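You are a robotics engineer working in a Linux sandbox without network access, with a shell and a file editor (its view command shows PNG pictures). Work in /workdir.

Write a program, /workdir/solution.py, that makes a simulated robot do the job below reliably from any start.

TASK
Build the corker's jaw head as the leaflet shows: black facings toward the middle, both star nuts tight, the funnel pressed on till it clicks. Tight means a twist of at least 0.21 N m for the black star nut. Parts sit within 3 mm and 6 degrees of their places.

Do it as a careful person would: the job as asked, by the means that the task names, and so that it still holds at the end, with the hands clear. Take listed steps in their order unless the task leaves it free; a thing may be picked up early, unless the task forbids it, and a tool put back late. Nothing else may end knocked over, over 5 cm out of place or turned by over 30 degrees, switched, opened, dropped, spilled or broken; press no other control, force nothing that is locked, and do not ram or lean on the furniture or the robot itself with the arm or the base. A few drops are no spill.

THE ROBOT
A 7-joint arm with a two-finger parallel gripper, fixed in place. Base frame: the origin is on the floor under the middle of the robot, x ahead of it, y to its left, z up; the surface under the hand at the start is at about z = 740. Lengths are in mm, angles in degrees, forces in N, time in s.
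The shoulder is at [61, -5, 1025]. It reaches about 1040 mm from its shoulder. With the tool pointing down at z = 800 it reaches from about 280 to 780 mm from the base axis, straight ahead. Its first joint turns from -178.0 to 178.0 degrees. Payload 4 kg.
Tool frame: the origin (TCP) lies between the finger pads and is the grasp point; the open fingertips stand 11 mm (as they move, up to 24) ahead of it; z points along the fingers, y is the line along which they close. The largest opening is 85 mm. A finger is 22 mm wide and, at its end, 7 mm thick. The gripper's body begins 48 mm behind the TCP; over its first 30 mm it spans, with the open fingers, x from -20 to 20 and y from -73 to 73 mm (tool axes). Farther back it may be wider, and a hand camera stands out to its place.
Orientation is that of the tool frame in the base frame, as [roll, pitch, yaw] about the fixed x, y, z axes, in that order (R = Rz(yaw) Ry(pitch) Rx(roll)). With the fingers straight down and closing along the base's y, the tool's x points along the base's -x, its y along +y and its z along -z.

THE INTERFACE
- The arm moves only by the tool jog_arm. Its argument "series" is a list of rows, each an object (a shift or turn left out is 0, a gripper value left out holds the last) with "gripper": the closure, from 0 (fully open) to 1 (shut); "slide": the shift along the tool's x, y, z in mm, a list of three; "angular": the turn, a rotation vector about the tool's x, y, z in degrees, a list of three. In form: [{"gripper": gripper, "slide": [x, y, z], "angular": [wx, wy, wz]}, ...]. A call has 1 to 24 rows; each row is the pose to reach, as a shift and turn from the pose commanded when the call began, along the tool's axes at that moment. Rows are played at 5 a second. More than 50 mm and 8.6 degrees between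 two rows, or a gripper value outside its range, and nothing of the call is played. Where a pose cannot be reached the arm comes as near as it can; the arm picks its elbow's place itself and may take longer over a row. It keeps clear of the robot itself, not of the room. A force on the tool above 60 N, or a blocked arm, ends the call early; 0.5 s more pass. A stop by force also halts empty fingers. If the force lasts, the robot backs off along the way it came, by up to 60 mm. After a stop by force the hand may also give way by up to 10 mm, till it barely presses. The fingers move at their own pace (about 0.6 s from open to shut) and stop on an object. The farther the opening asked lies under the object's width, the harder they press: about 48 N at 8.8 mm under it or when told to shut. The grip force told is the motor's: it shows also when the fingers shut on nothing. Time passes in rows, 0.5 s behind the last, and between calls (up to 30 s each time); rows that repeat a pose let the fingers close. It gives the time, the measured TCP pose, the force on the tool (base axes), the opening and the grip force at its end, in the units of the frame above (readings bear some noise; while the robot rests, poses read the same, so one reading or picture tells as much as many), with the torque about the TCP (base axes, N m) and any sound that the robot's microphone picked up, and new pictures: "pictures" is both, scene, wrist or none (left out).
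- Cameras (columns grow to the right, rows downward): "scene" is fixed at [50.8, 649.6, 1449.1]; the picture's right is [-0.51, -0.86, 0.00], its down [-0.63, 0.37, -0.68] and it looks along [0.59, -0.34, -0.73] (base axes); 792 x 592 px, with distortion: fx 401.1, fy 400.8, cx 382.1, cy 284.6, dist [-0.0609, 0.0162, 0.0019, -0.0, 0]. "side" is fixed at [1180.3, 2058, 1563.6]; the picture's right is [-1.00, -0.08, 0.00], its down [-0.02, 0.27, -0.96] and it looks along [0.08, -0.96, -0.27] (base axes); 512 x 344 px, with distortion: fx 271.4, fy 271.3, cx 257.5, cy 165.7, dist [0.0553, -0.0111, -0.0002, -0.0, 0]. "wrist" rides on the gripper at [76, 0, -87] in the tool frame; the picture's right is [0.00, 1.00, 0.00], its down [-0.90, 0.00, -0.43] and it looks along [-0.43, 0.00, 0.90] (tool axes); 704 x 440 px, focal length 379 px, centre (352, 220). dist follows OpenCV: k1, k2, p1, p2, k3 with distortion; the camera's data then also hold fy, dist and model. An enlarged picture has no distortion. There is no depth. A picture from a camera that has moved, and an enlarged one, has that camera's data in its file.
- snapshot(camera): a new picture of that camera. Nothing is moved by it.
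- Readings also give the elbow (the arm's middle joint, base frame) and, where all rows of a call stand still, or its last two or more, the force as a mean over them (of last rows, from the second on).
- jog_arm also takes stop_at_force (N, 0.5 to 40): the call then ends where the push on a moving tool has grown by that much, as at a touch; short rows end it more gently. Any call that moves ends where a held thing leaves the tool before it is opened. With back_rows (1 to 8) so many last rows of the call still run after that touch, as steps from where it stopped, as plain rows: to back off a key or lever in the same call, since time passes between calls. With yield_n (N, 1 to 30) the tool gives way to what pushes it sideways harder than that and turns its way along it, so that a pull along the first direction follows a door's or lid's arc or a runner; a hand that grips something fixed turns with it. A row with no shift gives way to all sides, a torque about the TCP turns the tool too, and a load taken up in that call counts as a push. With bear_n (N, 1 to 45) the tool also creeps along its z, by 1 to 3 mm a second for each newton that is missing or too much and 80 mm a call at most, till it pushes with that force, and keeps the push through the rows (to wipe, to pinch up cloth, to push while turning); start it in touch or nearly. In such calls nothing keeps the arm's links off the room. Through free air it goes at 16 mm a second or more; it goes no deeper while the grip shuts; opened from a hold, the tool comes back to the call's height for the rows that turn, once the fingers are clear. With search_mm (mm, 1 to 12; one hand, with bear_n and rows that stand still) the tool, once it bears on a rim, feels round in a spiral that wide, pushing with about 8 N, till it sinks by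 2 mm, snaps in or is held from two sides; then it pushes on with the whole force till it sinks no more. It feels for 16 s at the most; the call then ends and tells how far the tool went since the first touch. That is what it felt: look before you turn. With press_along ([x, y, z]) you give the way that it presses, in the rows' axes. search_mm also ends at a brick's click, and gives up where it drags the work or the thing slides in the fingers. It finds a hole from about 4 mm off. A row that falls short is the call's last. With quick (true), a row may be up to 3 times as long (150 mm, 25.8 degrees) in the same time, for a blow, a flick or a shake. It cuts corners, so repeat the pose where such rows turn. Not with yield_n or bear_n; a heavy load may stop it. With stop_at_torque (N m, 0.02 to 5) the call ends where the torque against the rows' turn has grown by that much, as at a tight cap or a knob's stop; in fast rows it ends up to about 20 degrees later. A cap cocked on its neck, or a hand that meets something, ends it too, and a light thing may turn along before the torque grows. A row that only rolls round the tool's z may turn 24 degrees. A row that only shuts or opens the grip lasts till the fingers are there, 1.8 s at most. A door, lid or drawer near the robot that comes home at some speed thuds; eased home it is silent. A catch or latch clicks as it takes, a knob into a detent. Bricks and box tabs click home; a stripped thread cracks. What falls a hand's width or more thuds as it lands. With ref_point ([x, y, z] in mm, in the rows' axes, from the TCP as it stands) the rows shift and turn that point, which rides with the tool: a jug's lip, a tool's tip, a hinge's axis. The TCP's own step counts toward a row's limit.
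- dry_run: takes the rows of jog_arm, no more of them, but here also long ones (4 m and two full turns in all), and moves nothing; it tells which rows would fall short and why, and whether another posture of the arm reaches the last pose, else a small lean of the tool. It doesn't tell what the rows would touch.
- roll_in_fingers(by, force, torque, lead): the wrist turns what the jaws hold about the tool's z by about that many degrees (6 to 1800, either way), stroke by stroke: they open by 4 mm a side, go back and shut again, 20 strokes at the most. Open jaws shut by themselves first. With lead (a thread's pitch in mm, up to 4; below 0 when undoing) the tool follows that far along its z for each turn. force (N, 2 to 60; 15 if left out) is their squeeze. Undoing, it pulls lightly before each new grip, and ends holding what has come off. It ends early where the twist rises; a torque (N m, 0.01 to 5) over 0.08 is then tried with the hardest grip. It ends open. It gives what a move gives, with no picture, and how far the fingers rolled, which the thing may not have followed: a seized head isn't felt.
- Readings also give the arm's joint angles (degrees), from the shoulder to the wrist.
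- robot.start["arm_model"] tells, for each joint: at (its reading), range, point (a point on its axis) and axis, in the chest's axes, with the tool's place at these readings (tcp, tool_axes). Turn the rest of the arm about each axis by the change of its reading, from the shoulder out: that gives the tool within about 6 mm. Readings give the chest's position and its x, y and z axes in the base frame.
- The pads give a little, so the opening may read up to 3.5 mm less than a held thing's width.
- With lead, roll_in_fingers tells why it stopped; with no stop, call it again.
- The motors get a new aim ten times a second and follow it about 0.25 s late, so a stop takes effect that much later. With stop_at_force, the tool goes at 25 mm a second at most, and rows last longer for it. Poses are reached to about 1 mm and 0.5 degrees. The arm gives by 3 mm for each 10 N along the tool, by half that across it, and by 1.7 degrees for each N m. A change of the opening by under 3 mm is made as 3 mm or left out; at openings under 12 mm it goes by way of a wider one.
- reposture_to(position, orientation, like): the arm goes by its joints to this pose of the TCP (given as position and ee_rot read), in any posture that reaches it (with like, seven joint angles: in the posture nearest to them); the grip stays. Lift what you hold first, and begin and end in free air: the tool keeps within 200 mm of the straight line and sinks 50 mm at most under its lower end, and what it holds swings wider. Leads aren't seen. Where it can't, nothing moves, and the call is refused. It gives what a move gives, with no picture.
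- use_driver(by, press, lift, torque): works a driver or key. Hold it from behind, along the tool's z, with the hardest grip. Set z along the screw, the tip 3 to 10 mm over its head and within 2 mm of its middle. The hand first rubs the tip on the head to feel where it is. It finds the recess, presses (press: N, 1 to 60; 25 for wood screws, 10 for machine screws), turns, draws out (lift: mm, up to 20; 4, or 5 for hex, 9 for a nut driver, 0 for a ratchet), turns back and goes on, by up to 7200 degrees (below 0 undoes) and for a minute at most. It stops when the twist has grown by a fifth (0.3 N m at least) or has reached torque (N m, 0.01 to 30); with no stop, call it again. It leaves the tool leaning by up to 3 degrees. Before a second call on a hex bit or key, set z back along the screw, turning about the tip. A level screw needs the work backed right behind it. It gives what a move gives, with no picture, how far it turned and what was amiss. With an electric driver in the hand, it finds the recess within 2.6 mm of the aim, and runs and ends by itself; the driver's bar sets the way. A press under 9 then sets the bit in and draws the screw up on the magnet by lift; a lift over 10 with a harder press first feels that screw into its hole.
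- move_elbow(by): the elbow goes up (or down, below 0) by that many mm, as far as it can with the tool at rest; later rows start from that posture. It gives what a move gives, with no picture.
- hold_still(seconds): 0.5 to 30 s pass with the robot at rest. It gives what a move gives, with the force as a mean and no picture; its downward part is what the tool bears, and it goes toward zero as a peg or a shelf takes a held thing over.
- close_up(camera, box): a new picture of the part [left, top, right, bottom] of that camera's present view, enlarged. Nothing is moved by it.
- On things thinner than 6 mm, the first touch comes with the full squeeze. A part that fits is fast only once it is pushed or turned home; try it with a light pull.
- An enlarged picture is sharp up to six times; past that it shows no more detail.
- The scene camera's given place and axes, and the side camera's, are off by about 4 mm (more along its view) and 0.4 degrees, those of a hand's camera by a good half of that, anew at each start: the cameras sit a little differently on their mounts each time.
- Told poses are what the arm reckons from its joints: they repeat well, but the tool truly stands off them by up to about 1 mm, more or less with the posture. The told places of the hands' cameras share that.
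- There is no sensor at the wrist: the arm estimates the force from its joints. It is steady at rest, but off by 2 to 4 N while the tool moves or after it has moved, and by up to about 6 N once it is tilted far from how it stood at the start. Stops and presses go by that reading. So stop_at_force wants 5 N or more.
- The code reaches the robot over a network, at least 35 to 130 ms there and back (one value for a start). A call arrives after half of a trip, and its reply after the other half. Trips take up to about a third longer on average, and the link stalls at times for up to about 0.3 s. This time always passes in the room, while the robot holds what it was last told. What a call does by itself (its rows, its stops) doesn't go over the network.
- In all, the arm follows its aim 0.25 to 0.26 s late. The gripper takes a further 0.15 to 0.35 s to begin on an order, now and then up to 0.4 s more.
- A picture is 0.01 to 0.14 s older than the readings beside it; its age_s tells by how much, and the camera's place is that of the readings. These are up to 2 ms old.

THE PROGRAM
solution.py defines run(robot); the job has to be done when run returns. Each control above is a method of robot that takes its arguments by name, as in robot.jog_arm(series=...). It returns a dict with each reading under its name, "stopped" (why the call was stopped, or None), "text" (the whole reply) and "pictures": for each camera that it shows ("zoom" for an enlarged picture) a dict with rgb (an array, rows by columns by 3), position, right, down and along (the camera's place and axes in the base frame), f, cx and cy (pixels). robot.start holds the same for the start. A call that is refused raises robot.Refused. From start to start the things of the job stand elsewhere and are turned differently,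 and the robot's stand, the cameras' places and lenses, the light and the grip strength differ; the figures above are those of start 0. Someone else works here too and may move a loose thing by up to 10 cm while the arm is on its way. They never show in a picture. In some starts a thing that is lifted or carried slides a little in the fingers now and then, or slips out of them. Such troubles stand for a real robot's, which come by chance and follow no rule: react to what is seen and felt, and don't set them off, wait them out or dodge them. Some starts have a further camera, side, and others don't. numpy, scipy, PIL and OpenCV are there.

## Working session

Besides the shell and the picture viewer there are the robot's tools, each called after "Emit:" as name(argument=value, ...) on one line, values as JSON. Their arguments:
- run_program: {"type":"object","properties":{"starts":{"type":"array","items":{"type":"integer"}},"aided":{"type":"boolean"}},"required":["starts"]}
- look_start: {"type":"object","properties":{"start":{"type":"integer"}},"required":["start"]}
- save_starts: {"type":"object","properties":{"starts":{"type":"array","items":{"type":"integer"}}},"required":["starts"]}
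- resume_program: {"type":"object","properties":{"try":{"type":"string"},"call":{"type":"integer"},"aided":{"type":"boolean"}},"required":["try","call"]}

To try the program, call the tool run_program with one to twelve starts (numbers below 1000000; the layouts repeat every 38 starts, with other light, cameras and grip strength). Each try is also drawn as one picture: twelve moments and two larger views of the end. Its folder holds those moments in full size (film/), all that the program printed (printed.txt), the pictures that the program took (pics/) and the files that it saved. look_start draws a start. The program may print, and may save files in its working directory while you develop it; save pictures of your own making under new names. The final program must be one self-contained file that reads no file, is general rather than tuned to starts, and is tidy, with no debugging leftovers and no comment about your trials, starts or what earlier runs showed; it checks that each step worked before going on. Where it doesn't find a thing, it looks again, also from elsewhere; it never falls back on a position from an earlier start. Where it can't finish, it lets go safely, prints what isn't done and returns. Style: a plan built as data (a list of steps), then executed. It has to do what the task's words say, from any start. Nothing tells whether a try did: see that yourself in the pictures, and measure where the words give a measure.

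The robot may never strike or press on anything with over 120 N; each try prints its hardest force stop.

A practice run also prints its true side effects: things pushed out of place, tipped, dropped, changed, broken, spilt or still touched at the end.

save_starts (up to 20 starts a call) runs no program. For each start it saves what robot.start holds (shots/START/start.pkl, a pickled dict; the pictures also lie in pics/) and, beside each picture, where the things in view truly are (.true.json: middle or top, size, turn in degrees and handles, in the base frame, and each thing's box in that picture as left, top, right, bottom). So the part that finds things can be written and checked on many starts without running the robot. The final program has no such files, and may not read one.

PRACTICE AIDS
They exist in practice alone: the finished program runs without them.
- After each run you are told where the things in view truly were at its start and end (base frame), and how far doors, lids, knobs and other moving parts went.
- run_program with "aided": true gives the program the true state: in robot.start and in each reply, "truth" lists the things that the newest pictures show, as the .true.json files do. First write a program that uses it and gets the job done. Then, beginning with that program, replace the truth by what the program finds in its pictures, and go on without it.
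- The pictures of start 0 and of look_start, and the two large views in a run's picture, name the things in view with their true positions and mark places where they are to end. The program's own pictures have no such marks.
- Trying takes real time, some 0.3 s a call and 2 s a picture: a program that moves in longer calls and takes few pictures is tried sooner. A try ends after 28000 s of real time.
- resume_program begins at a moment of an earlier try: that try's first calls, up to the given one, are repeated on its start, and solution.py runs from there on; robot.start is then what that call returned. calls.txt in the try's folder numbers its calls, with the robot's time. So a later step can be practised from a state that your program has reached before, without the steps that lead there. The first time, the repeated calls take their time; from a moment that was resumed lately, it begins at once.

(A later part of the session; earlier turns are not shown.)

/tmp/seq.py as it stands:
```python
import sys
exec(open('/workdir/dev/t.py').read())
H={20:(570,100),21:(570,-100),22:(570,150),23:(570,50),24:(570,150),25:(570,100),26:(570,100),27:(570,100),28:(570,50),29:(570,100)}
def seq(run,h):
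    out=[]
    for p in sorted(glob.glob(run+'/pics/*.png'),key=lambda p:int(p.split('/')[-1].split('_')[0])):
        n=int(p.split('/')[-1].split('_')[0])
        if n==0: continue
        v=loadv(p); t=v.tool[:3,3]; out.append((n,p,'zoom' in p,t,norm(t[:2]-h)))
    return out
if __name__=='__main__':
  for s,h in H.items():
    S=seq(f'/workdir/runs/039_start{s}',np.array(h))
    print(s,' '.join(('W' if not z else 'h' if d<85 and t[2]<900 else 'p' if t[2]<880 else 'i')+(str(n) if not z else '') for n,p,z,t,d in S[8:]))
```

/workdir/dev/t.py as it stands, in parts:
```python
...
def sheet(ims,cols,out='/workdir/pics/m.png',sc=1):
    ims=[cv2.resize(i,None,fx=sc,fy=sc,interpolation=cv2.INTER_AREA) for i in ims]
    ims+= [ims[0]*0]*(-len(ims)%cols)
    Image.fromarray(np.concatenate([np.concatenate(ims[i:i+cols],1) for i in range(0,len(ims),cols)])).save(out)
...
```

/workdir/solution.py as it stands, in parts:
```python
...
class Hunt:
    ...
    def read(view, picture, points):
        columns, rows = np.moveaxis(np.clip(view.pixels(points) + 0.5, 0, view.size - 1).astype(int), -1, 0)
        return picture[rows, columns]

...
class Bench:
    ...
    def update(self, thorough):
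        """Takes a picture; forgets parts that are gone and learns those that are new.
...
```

View /workdir/pics/m.png

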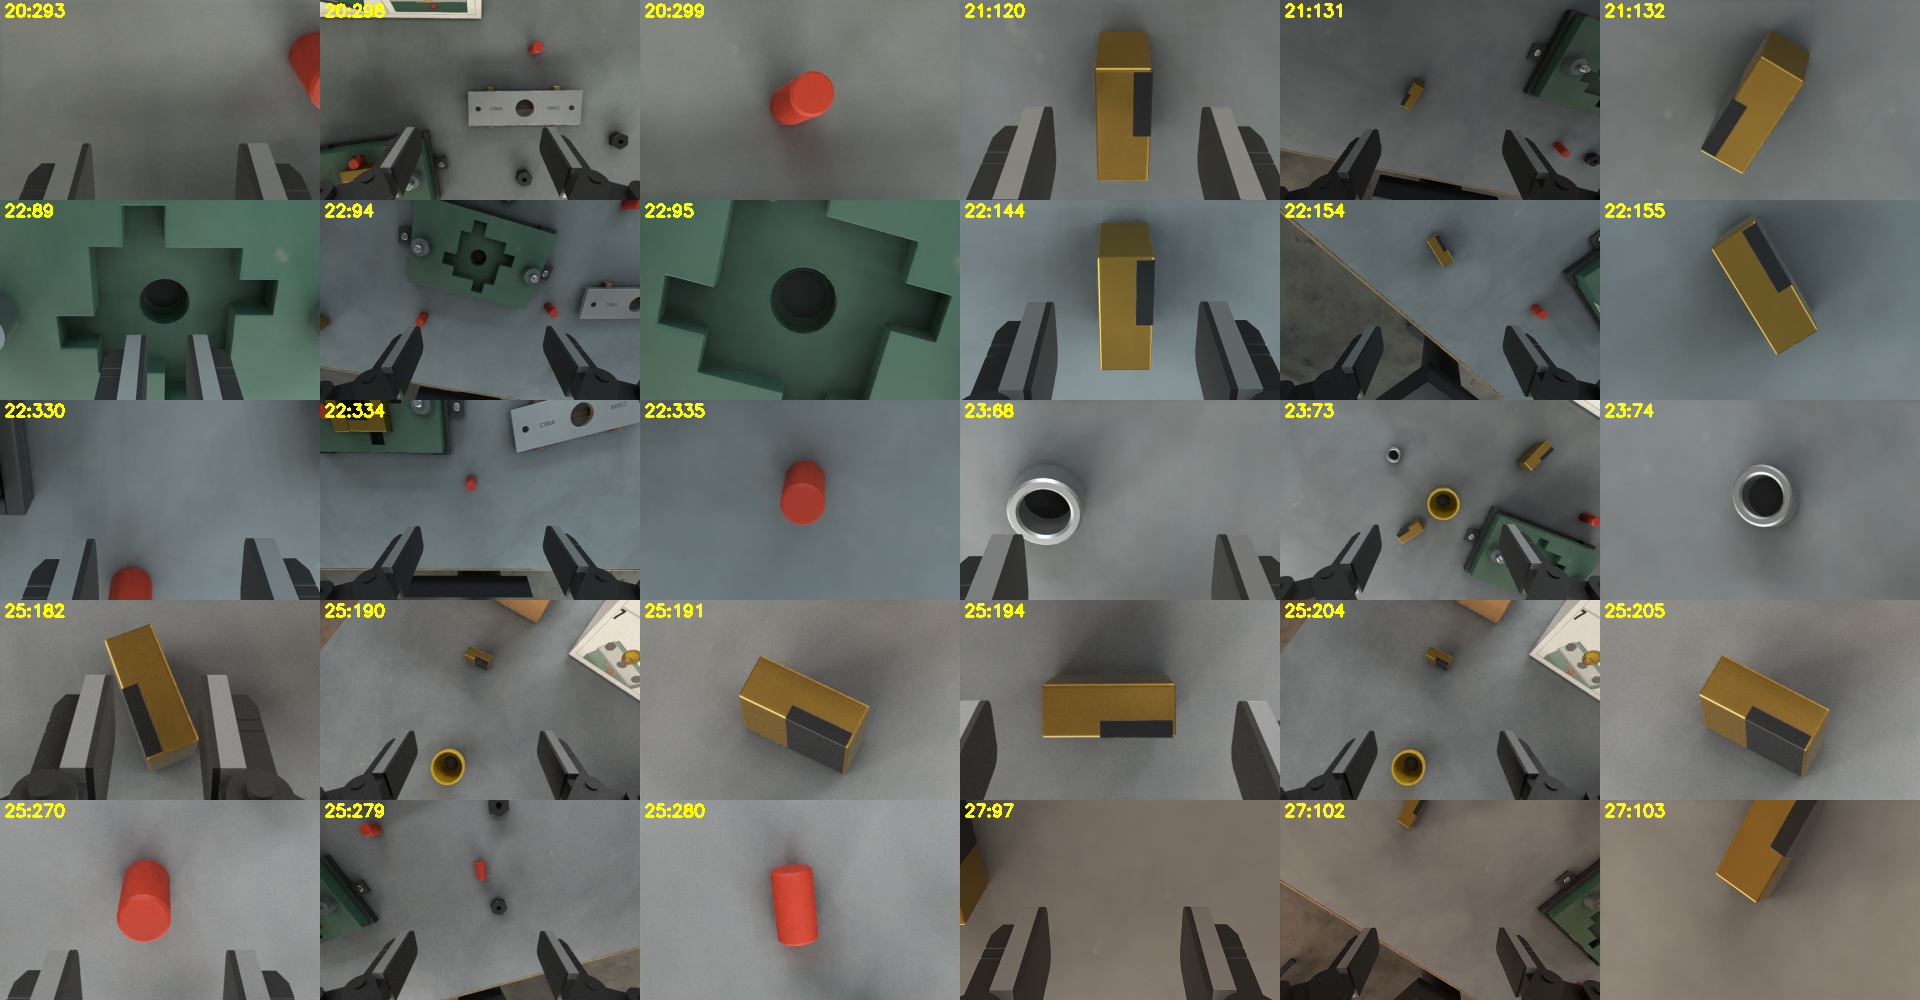

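View /workdir/pics/m2.png

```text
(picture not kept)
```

Emit:
run_program(starts=[30,31,32,33,34,35,36,37])

```text
start 30: the program ran to its end; ended at 935 s after 445 calls; force stops 0; side effects: none; picture: runs/040_start30/film.png
truly, at the start (base frame, mm): outlet bush middle [482.0, 578.0, 746.0], turned 45.0 degrees; brass corker jaw middle [688.0, 405.0, 755.0], turned -58.0 degrees; red jaw spring middle [524.0, 326.0, 754.0], turned -127.0 degrees; brass corker jaw middle [415.0, 305.0, 755.0], turned -82.0 degrees; red jaw spring middle [657.0, 27.0, 754.0], turned -6.0 degrees; brass corker jaw middle [721.0, 486.0, 755.0], turned 122.0 degrees; red jaw spring middle [728.0, 236.0, 754.0], turned 110.0 degrees; brass corker jaw middle [338.0, 358.0, 755.0], turned 13.0 degrees; red jaw spring middle [532.0, 57.0, 754.0], turned -139.0 degrees; jaw cover middle [612.0, -112.0, 756.0], turned -100.0 degrees; black star nut middle [432.0, 84.0, 748.0], turned -54.0 degrees; black star nut middle [416.0, 152.0, 748.0], turned 64.0 degrees; cork guide funnel middle [527.0, 410.0, 757.0], turned 83.0 degrees
truly, at the end (base frame, mm): outlet bush middle [571.0, 200.0, 755.0], turned -8.0 degrees; brass corker jaw middle [548.0, 191.0, 776.0], turned 89.0 degrees; brass corker jaw middle [561.0, 222.0, 776.0], turned -1.0 degrees; red jaw spring middle [530.0, 191.0, 775.0], turned -6.0 degrees; brass corker jaw middle [579.0, 177.0, 776.0], turned -180.0 degrees; brass corker jaw middle [593.0, 209.0, 776.0], turned -90.0 degrees; red jaw spring middle [610.0, 209.0, 775.0], turned -140.0 degrees; jaw cover middle [570.0, 200.0, 795.0], turned -90.0 degrees; black star nut middle [571.0, 275.0, 807.0], turned 138.0 degrees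; black star nut middle [570.0, 123.0, 807.0], turned -102.0 degrees; cork guide funnel middle [570.0, 200.0, 810.0], turned 37.0 degrees; plate rest middle [612.0, -112.0, 746.0], turned -100.0 degrees; jaw housing middle [570.0, 199.0, 776.0], turned -90.0 degrees

start 31: the program ran to its end; ended at 889 s after 440 calls; force stops 0; side effects: none; picture: runs/040_start31/film.png
truly, at the start (base frame, mm): outlet bush middle [662.0, 126.0, 746.0], turned 79.0 degrees; brass corker jaw middle [638.0, 180.0, 755.0], turned -57.0 degrees; red jaw spring middle [337.0, -267.0, 754.0], turned 69.0 degrees; brass corker jaw middle [405.0, 15.0, 755.0], turned 62.0 degrees; red jaw spring middle [446.0, -313.0, 754.0], turned 12.0 degrees; brass corker jaw middle [734.0, -21.0, 755.0], turned 180.0 degrees; red jaw spring middle [465.0, -174.0, 754.0], turned 72.0 degrees; brass corker jaw middle [606.0, 246.0, 755.0], turned 150.0 degrees; red jaw spring middle [450.0, -273.0, 754.0], turned 81.0 degrees; jaw cover middle [586.0, -315.0, 756.0], turned -117.0 degrees; black star nut middle [670.0, -135.0, 748.0], turned 48.0 degrees; black star nut middle [690.0, -76.0, 748.0], turned 178.0 degrees; cork guide funnel middle [688.0, 61.0, 757.0], turned -116.0 degrees; jaw housing middle [570.0, 0.0, 776.0], turned -90.0 degrees
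truly, at the end (base frame, mm): outlet bush middle [571.0, 0.0, 755.0], turned 14.0 degrees; brass corker jaw middle [547.0, -9.0, 776.0], turned 90.0 degrees; red jaw spring middle [609.0, 8.0, 775.0], turned 115.0 degrees; brass corker jaw middle [592.0, 9.0, 776.0], turned -91.0 degrees; brass corker jaw middle [579.0, -23.0, 776.0], turned 180.0 degrees; brass corker jaw middle [561.0, 22.0, 776.0], turned 0.0 degrees; red jaw spring middle [530.0, -10.0, 775.0], turned 140.0 degrees; jaw cover middle [570.0, 0.0, 795.0], turned 90.0 degrees; black star nut middle [570.0, 76.0, 807.0], turned -98.0 degrees; black star nut middle [569.0, -76.0, 807.0], turned 22.0 degrees; cork guide funnel middle [570.0, 0.0, 810.0], turned -116.0 degrees; jaw housing middle [570.0, 0.0, 776.0], turned -90.0 degrees; plate rest middle [586.0, -315.0, 746.0], turned -118.0 degrees

start 32: the program ran to its end; ended at 897 s after 459 calls; force stops 0; side effects: none; picture: runs/040_start32/film.png
truly, at the start (base frame, mm): outlet bush middle [684.0, -33.0, 746.0], turned -121.0 degrees; brass corker jaw middle [759.0, 132.0, 755.0], turned 158.0 degrees; red jaw spring middle [738.0, -244.0, 754.0], turned -107.0 degrees; brass corker jaw middle [531.0, 237.0, 755.0], turned 30.0 degrees; red jaw spring middle [639.0, 176.0, 754.0], turned 99.0 degrees; brass corker jaw middle [467.0, 221.0, 755.0], turned -138.0 degrees; red jaw spring middle [769.0, -38.0, 754.0], turned -25.0 degrees; brass corker jaw middle [710.0, 200.0, 755.0], turned -53.0 degrees; red jaw spring middle [475.0, -243.0, 754.0], turned -104.0 degrees; jaw cover middle [669.0, -171.0, 756.0], turned -92.0 degrees; black star nut middle [445.0, -186.0, 748.0], turned -157.0 degrees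; black star nut middle [452.0, -89.0, 748.0], turned -116.0 degrees; cork guide funnel middle [692.0, 379.0, 757.0], turned -158.0 degrees
truly, at the end (base frame, mm): outlet bush middle [570.0, 50.0, 755.0], turned -122.0 degrees; brass corker jaw middle [579.0, 28.0, 776.0], turned 179.0 degrees; brass corker jaw middle [561.0, 72.0, 776.0], turned 0.0 degrees; brass corker jaw middle [592.0, 59.0, 776.0], turned -90.0 degrees; red jaw spring middle [529.0, 40.0, 775.0], turned -26.0 degrees; brass corker jaw middle [547.0, 41.0, 776.0], turned 90.0 degrees; red jaw spring middle [609.0, 58.0, 775.0], turned -75.0 degrees; jaw cover middle [570.0, 50.0, 795.0], turned -90.0 degrees; black star nut middle [570.0, 126.0, 807.0], turned 80.0 degrees; black star nut middle [569.0, -26.0, 807.0], turned -92.0 degrees; cork guide funnel middle [570.0, 50.0, 810.0], turned 171.0 degrees; jaw housing middle [570.0, 50.0, 776.0], turned -90.0 degrees; plate rest middle [669.0, -171.0, 746.0], turned -92.0 degrees

start 33: the program ran to its end; ended at 834 s after 397 calls; force stops 0; side effects: none; picture: runs/040_start33/film.png
truly, at the start (base frame, mm): outlet bush middle [567.0, 303.0, 746.0], turned 120.0 degrees; brass corker jaw middle [457.0, 196.0, 755.0], turned -138.0 degrees; red jaw spring middle [558.0, -10.0, 754.0], turned 7.0 degrees; brass corker jaw middle [367.0, 296.0, 755.0], turned -84.0 degrees; red jaw spring middle [396.0, 107.0, 754.0], turned 3.0 degrees; brass corker jaw middle [679.0, 295.0, 755.0], turned -126.0 degrees; red jaw spring middle [710.0, 128.0, 754.0], turned -72.0 degrees; brass corker jaw middle [395.0, 173.0, 755.0], turned 158.0 degrees; red jaw spring middle [625.0, 14.0, 754.0], turned -134.0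 degrees; jaw cover middle [657.0, -110.0, 756.0], turned -79.0 degrees; black star nut middle [700.0, 196.0, 748.0], turned 109.0 degrees; black star nut middle [710.0, 34.0, 748.0], turned 38.0 degrees; cork guide funnel middle [601.0, 398.0, 757.0], turned -159.0 degrees; jaw housing middle [570.0, 150.0, 776.0], turned -90.0 degrees; plate rest middle [657.0, -110.0, 746.0], turned -79.0 degrees
truly, at the end (base frame, mm): outlet bush middle [571.0, 149.0, 755.0], turned 46.0 degrees; brass corker jaw middle [548.0, 140.0, 776.0], turned 90.0 degrees; brass corker jaw middle [561.0, 172.0, 776.0], turned 0.0 degrees; red jaw spring middle [610.0, 158.0, 775.0], turned -13.0 degrees; brass corker jaw middle [579.0, 128.0, 776.0], turned 180.0 degrees; brass corker jaw middle [592.0, 159.0, 776.0], turned -90.0 degrees; red jaw spring middle [530.0, 141.0, 775.0], turned -135.0 degrees; jaw cover middle [570.0, 150.0, 795.0], turned -90.0 degrees; black star nut middle [570.0, 73.0, 807.0], turned -41.0 degrees; black star nut middle [570.0, 225.0, 807.0], turned -100.0 degrees; cork guide funnel middle [570.0, 150.0, 810.0], turned 171.0 degrees; jaw housing middle [570.0, 149.0, 776.0], turned -90.0 degrees; plate rest middle [657.0, -110.0, 746.0], turned -79.0 degrees

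start 34: the program ran to its end; ended at 871 s after 424 calls; force stops 0; side effects: none; picture: runs/040_start34/film.png
truly, at the start (base frame, mm): outlet bush middle [597.0, 223.0, 746.0], turned 113.0 degrees; brass corker jaw middle [382.0, -44.0, 755.0], turned -139.0 degrees; red jaw spring middle [674.0, -264.0, 754.0], turned -98.0 degrees; brass corker jaw middle [660.0, 221.0, 755.0], turned 11.0 degrees; red jaw spring middle [692.0, 54.0, 754.0], turned 134.0 degrees; brass corker jaw middle [448.0, -5.0, 755.0], turned 111.0 degrees; red jaw spring middle [700.0, 4.0, 754.0], turned -33.0 degrees; brass corker jaw middle [513.0, 323.0, 755.0], turned 43.0 degrees; red jaw spring middle [417.0, -113.0, 754.0], turned -84.0 degrees; jaw cover middle [730.0, -166.0, 756.0], turned -91.0 degrees; black star nut middle [513.0, -130.0, 748.0], turned -66.0 degrees; black star nut middle [513.0, -337.0, 748.0], turned -78.0 degrees; cork guide funnel middle [454.0, 69.0, 757.0], turned 20.0 degrees
truly, at the end (base frame, mm): outlet bush middle [570.0, 50.0, 755.0], turned 104.0 degrees; brass corker jaw middle [591.0, 60.0, 776.0], turned -90.0 degrees; brass corker jaw middle [579.0, 28.0, 776.0], turned 180.0 degrees; red jaw spring middle [609.0, 59.0, 775.0], turned 134.0 degrees; brass corker jaw middle [560.0, 73.0, 776.0], turned 0.0 degrees; brass corker jaw middle [548.0, 41.0, 776.0], turned 90.0 degrees; red jaw spring middle [530.0, 41.0, 775.0], turned -69.0 degrees; jaw cover middle [569.0, 51.0, 795.0], turned -90.0 degrees; black star nut middle [570.0, 126.0, 807.0], turned 140.0 degrees; black star nut middle [569.0, -26.0, 807.0], turned 139.0 degrees; cork guide funnel middle [569.0, 51.0, 810.0], turned 5.0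 degrees; jaw housing middle [569.0, 50.0, 776.0], turned -90.0 degrees; plate rest middle [730.0, -166.0, 746.0], turned -91.0 degrees

start 35: the program ran to its end; ended at 923 s after 441 calls; force stops 0; side effects: none; picture: runs/040_start35/film.png
truly, at the start (base frame, mm): outlet bush middle [683.0, 249.0, 746.0], turned -20.0 degrees; brass corker jaw middle [803.0, 212.0, 755.0], turned -78.0 degrees; red jaw spring middle [775.0, -76.0, 754.0], turned -74.0 degrees; brass corker jaw middle [654.0, 310.0, 755.0], turned 160.0 degrees; red jaw spring middle [544.0, -160.0, 754.0], turned 7.0 degrees; brass corker jaw middle [745.0, 48.0, 755.0], turned -41.0 degrees; red jaw spring middle [794.0, 17.0, 754.0], turned -84.0 degrees; brass corker jaw middle [634.0, 160.0, 755.0], turned 5.0 degrees; red jaw spring middle [518.0, -434.0, 754.0], turned 108.0 degrees; jaw cover middle [730.0, -259.0, 756.0], turned -110.0 degrees; black star nut middle [729.0, -121.0, 748.0], turned -17.0 degrees; black star nut middle [475.0, -249.0, 748.0], turned -145.0 degrees; cork guide funnel middle [489.0, 27.0, 757.0], turned 50.0 degrees; jaw housing middle [620.0, 0.0, 776.0], turned -90.0 degrees
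truly, at the end (base frame, mm): outlet bush middle [620.0, -1.0, 755.0], turned -103.0 degrees; brass corker jaw middle [629.0, -23.0, 776.0], turned 180.0 degrees; red jaw spring middle [580.0, -9.0, 775.0], turned -74.0 degrees; brass corker jaw middle [610.0, 22.0, 776.0], turned 0.0 degrees; red jaw spring middle [659.0, 8.0, 775.0], turned 22.0 degrees; brass corker jaw middle [598.0, -10.0, 776.0], turned 89.0 degrees; red jaw spring middle [629.0, -41.0, 775.0], turned -84.0 degrees; brass corker jaw middle [642.0, 8.0, 776.0], turned -91.0 degrees; red jaw spring middle [611.0, 39.0, 775.0], turned 62.0 degrees; jaw cover middle [619.0, -1.0, 795.0], turned 90.0 degrees; black star nut middle [619.0, -77.0, 807.0], turned -160.0 degrees; black star nut middle [620.0, 75.0, 807.0], turned 81.0 degrees; cork guide funnel middle [619.0, -1.0, 810.0], turned 49.0 degrees; jaw housing middle [619.0, -1.0, 776.0], turned -90.0 degrees; plate rest middle [730.0, -259.0, 746.0], turned -110.0 degrees

start 36: the program ran to its end; ended at 894 s after 437 calls; force stops 0; side effects: none; picture: runs/040_start36/film.png
truly, at the start (base frame, mm): outlet bush middle [495.0, 141.0, 746.0], turned 49.0 degrees; brass corker jaw middle [727.0, 45.0, 755.0], turned -59.0 degrees; red jaw spring middle [527.0, -160.0, 754.0], turned 119.0 degrees; brass corker jaw middle [672.0, 379.0, 755.0], turned -12.0 degrees; red jaw spring middle [696.0, -467.0, 754.0], turned 135.0 degrees; brass corker jaw middle [741.0, 263.0, 755.0], turned 174.0 degrees; red jaw spring middle [538.0, -350.0, 754.0], turned 106.0 degrees; brass corker jaw middle [441.0, 32.0, 755.0], turned -89.0 degrees; red jaw spring middle [566.0, -268.0, 754.0], turned -107.0 degrees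; jaw cover middle [687.0, -230.0, 756.0], turned -99.0 degrees; black star nut middle [389.0, -6.0, 748.0], turned 137.0 degrees; black star nut middle [478.0, -310.0, 748.0], turned 74.0 degrees; cork guide funnel middle [639.0, 272.0, 757.0], turned -127.0 degrees; plate rest middle [687.0, -230.0, 746.0], turned -99.0 degrees; jaw housing middle [570.0, 0.0, 776.0], turned -90.0 degrees
truly, at the end (base frame, mm): outlet bush middle [570.0, -1.0, 755.0], turned 66.0 degrees; brass corker jaw middle [561.0, 22.0, 776.0], turned -1.0 degrees; red jaw spring middle [609.0, 9.0, 775.0], turned 134.0 degrees; brass corker jaw middle [548.0, -9.0, 776.0], turned 89.0 degrees; brass corker jaw middle [579.0, -23.0, 776.0], turned 179.0 degrees; red jaw spring middle [530.0, -9.0, 775.0], turned 136.0 degrees; brass corker jaw middle [592.0, 9.0, 776.0], turned -90.0 degrees; jaw cover middle [570.0, 0.0, 795.0], turned -90.0 degrees; black star nut middle [571.0, 76.0, 807.0], turned -38.0 degrees; black star nut middle [569.0, -76.0, 807.0], turned -39.0 degrees; cork guide funnel middle [570.0, 0.0, 810.0], turned -157.0 degrees; jaw housing middle [570.0, 0.0, 776.0], turned -90.0 degrees; plate rest middle [687.0, -230.0, 746.0], turned -99.0 degrees; leaflet middle [879.0, -1.0, 873.0], turned -96.0 degrees

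start 37: the program ran to its end; ended at 916 s after 445 calls; force stops 0; side effects: none; picture: runs/040_start37/film.png
truly, at the start (base frame, mm): outlet bush middle [557.0, 404.0, 746.0], turned -162.0 degrees; brass corker jaw middle [629.0, 288.0, 755.0], turned -70.0 degrees; red jaw spring middle [669.0, 155.0, 754.0], turned -97.0 degrees; brass corker jaw middle [433.0, 364.0, 755.0], turned -66.0 degrees; red jaw spring middle [619.0, -52.0, 754.0], turned -68.0 degrees; brass corker jaw middle [612.0, 438.0, 755.0], turned 84.0 degrees; red jaw spring middle [779.0, -118.0, 754.0], turned -169.0 degrees; brass corker jaw middle [714.0, 207.0, 755.0], turned -159.0 degrees; red jaw spring middle [490.0, -189.0, 754.0], turned -60.0 degrees; jaw cover middle [653.0, -203.0, 756.0], turned -74.0 degrees; black star nut middle [422.0, -48.0, 748.0], turned 9.0 degrees; black star nut middle [698.0, -67.0, 748.0], turned -91.0 degrees; cork guide funnel middle [698.0, 351.0, 757.0], turned 32.0 degrees
truly, at the end (base frame, mm): outlet bush middle [571.0, 100.0, 755.0], turned -168.0 degrees; brass corker jaw middle [561.0, 123.0, 776.0], turned 0.0 degrees; red jaw spring middle [530.0, 91.0, 775.0], turned -113.0 degrees; brass corker jaw middle [592.0, 109.0, 776.0], turned -91.0 degrees; brass corker jaw middle [579.0, 78.0, 776.0], turned 180.0 degrees; brass corker jaw middle [548.0, 91.0, 776.0], turned 89.0 degrees; red jaw spring middle [609.0, 109.0, 775.0], turned -45.0 degrees; jaw cover middle [570.0, 101.0, 795.0], turned -90.0 degrees; black star nut middle [571.0, 176.0, 807.0], turned -161.0 degrees; black star nut middle [570.0, 24.0, 807.0], turned 138.0 degrees; cork guide funnel middle [570.0, 101.0, 810.0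], turned 2.0 degrees; jaw housing middle [570.0, 100.0, 776.0], turned -90.0 degrees; plate rest middle [653.0, -203.0, 746.0], turned -74.0 degrees
```

```bash
cd /workdir/dev && cat > /tmp/seq3.py <<'E'
exec(open('/tmp/seq.py').read().split("if __name__")[0])
H.update({30:(570,200),31:(570,0),32:(570,50),33:(570,150),34:(570,50),35:(620,0),36:(570,0),37:(570,100)})
def tile(s,x,size=(256,160)):
    im=cv2.resize(np.array(Image.open(x[1]).convert('RGB')),size,interpolation=cv2.INTER_AREA); cv2.putText(im,f'{s}:{x[0]}',(4,16),0,0.5,(255,255,0),2); return im
ims=[]; ev=[]
for s,h in H.items():
    h=np.array(h); A=seq(glob.glob(f'/workdir/runs/0[34][90]_start{s}')[0],h)
    code=['W' if not z else 'h' if d<85 and t[2]<900 else 'p' if t[2]<880 else 'i' for n,p,z,t,d in A]
    first=next(i for i in range(9,len(A)) if code[i]=='p')
    if s>=30:
        print(s,' '.join(c+(str(A[i][0]) if c=='W' else '') for i,c in enumerate(code) if i>=first))
        for i in range(first,len(A)):
            if code[i]=='W' and code[i-1] in 'ph':
                print('   ',[(x[0],x[3].round().astype(int).tolist()) for x in A[i-1:i+3]]); ev+=[tile(s,A[i-1]),tile(s,A[i+1])]
    for side in (1,-1):
        c=[x for x in A[first:] if x[2] and norm(x[3][:2]-h-side*np.array([-9,40]))<9 and x[3][2]<900]
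        ims.append(tile(s,c[-1],(176,110)))
sheet(ims,8); sheet(ev,6,'/workdir/pics/m2.png')
E
python3 /tmp/seq3.py; cat ../runs/040_*/printed.txt | wc -c; for r in ../runs/039_* ../runs/040_*; do cmp -s $r/solution.py ../solution.py || echo differs $r; done
```

```text
30 p h h p h h p h h p p h h p p h h p h h p h h p h h p h h p h h p h h p h h p h h
31 p h h p h h p h h p W158 i p W173 i p h h p h h p h h p h h p h h p h h p W323 i i p h h p h h p h h p h h
    [(148, [643, 168, 810]), (158, [599, 168, 929]), (159, [599, 168, 929]), (163, [644, 169, 810])]
    [(163, [644, 169, 810]), (173, [599, 171, 929]), (174, [599, 171, 929]), (177, [656, 254, 810])]
    [(314, [585, -315, 801]), (323, [549, -297, 929]), (324, [549, -297, 929]), (325, [549, -297, 929])]
32 p h h p h h p h h p h h p h h p h h p h h p h h p h h p h h p W307 i p W326 i i i i p h h p p h h p p h h
    [(297, [451, -90, 808]), (307, [422, -83, 930]), (308, [422, -83, 930]), (311, [468, -74, 809])]
    [(311, [468, -74, 809]), (326, [653, -47, 930]), (327, [654, -47, 930]), (328, [653, -47, 930])]
33 p h h p h h p h h p h h p h h p h h p h h p h h p h h p h h p h h p h h p h h
34 p h h p h h p h h p h h p h h p h p h h p h h p h h p h h p h h p h h p h h p h h
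35 p W73 i p h h p h h p h h p h h p p h h p h h p h h p h h p p h h p h h p h h p h h p h h
    [(62, [682, 247, 808]), (73, [620, 225, 930]), (74, [620, 225, 930]), (78, [644, 193, 808])]
36 p h h p h h p h h p h h p h h p h h p h h p h h p p W282 i p p h h p h h p h h p h h p h h
    [(271, [592, -401, 810]), (282, [565, -91, 929]), (283, [565, -91, 929]), (287, [596, -141, 813])]
37 p W64 W66 W69 i p h h p h h p h h p h h p h h p h h p h h p h h p W278 i p p h h p h h p h h p h h p p h h
    [(59, [555, 404, 809]), (64, [515, 374, 929]), (66, [567, 288, 929]), (69, [450, 449, 930])]
    [(268, [773, -119, 812]), (278, [654, 24, 929]), (279, [654, 24, 929]), (283, [722, 19, 809])]
0
```

View /workdir/pics/m.png

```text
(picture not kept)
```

View /workdir/pics/m2.png

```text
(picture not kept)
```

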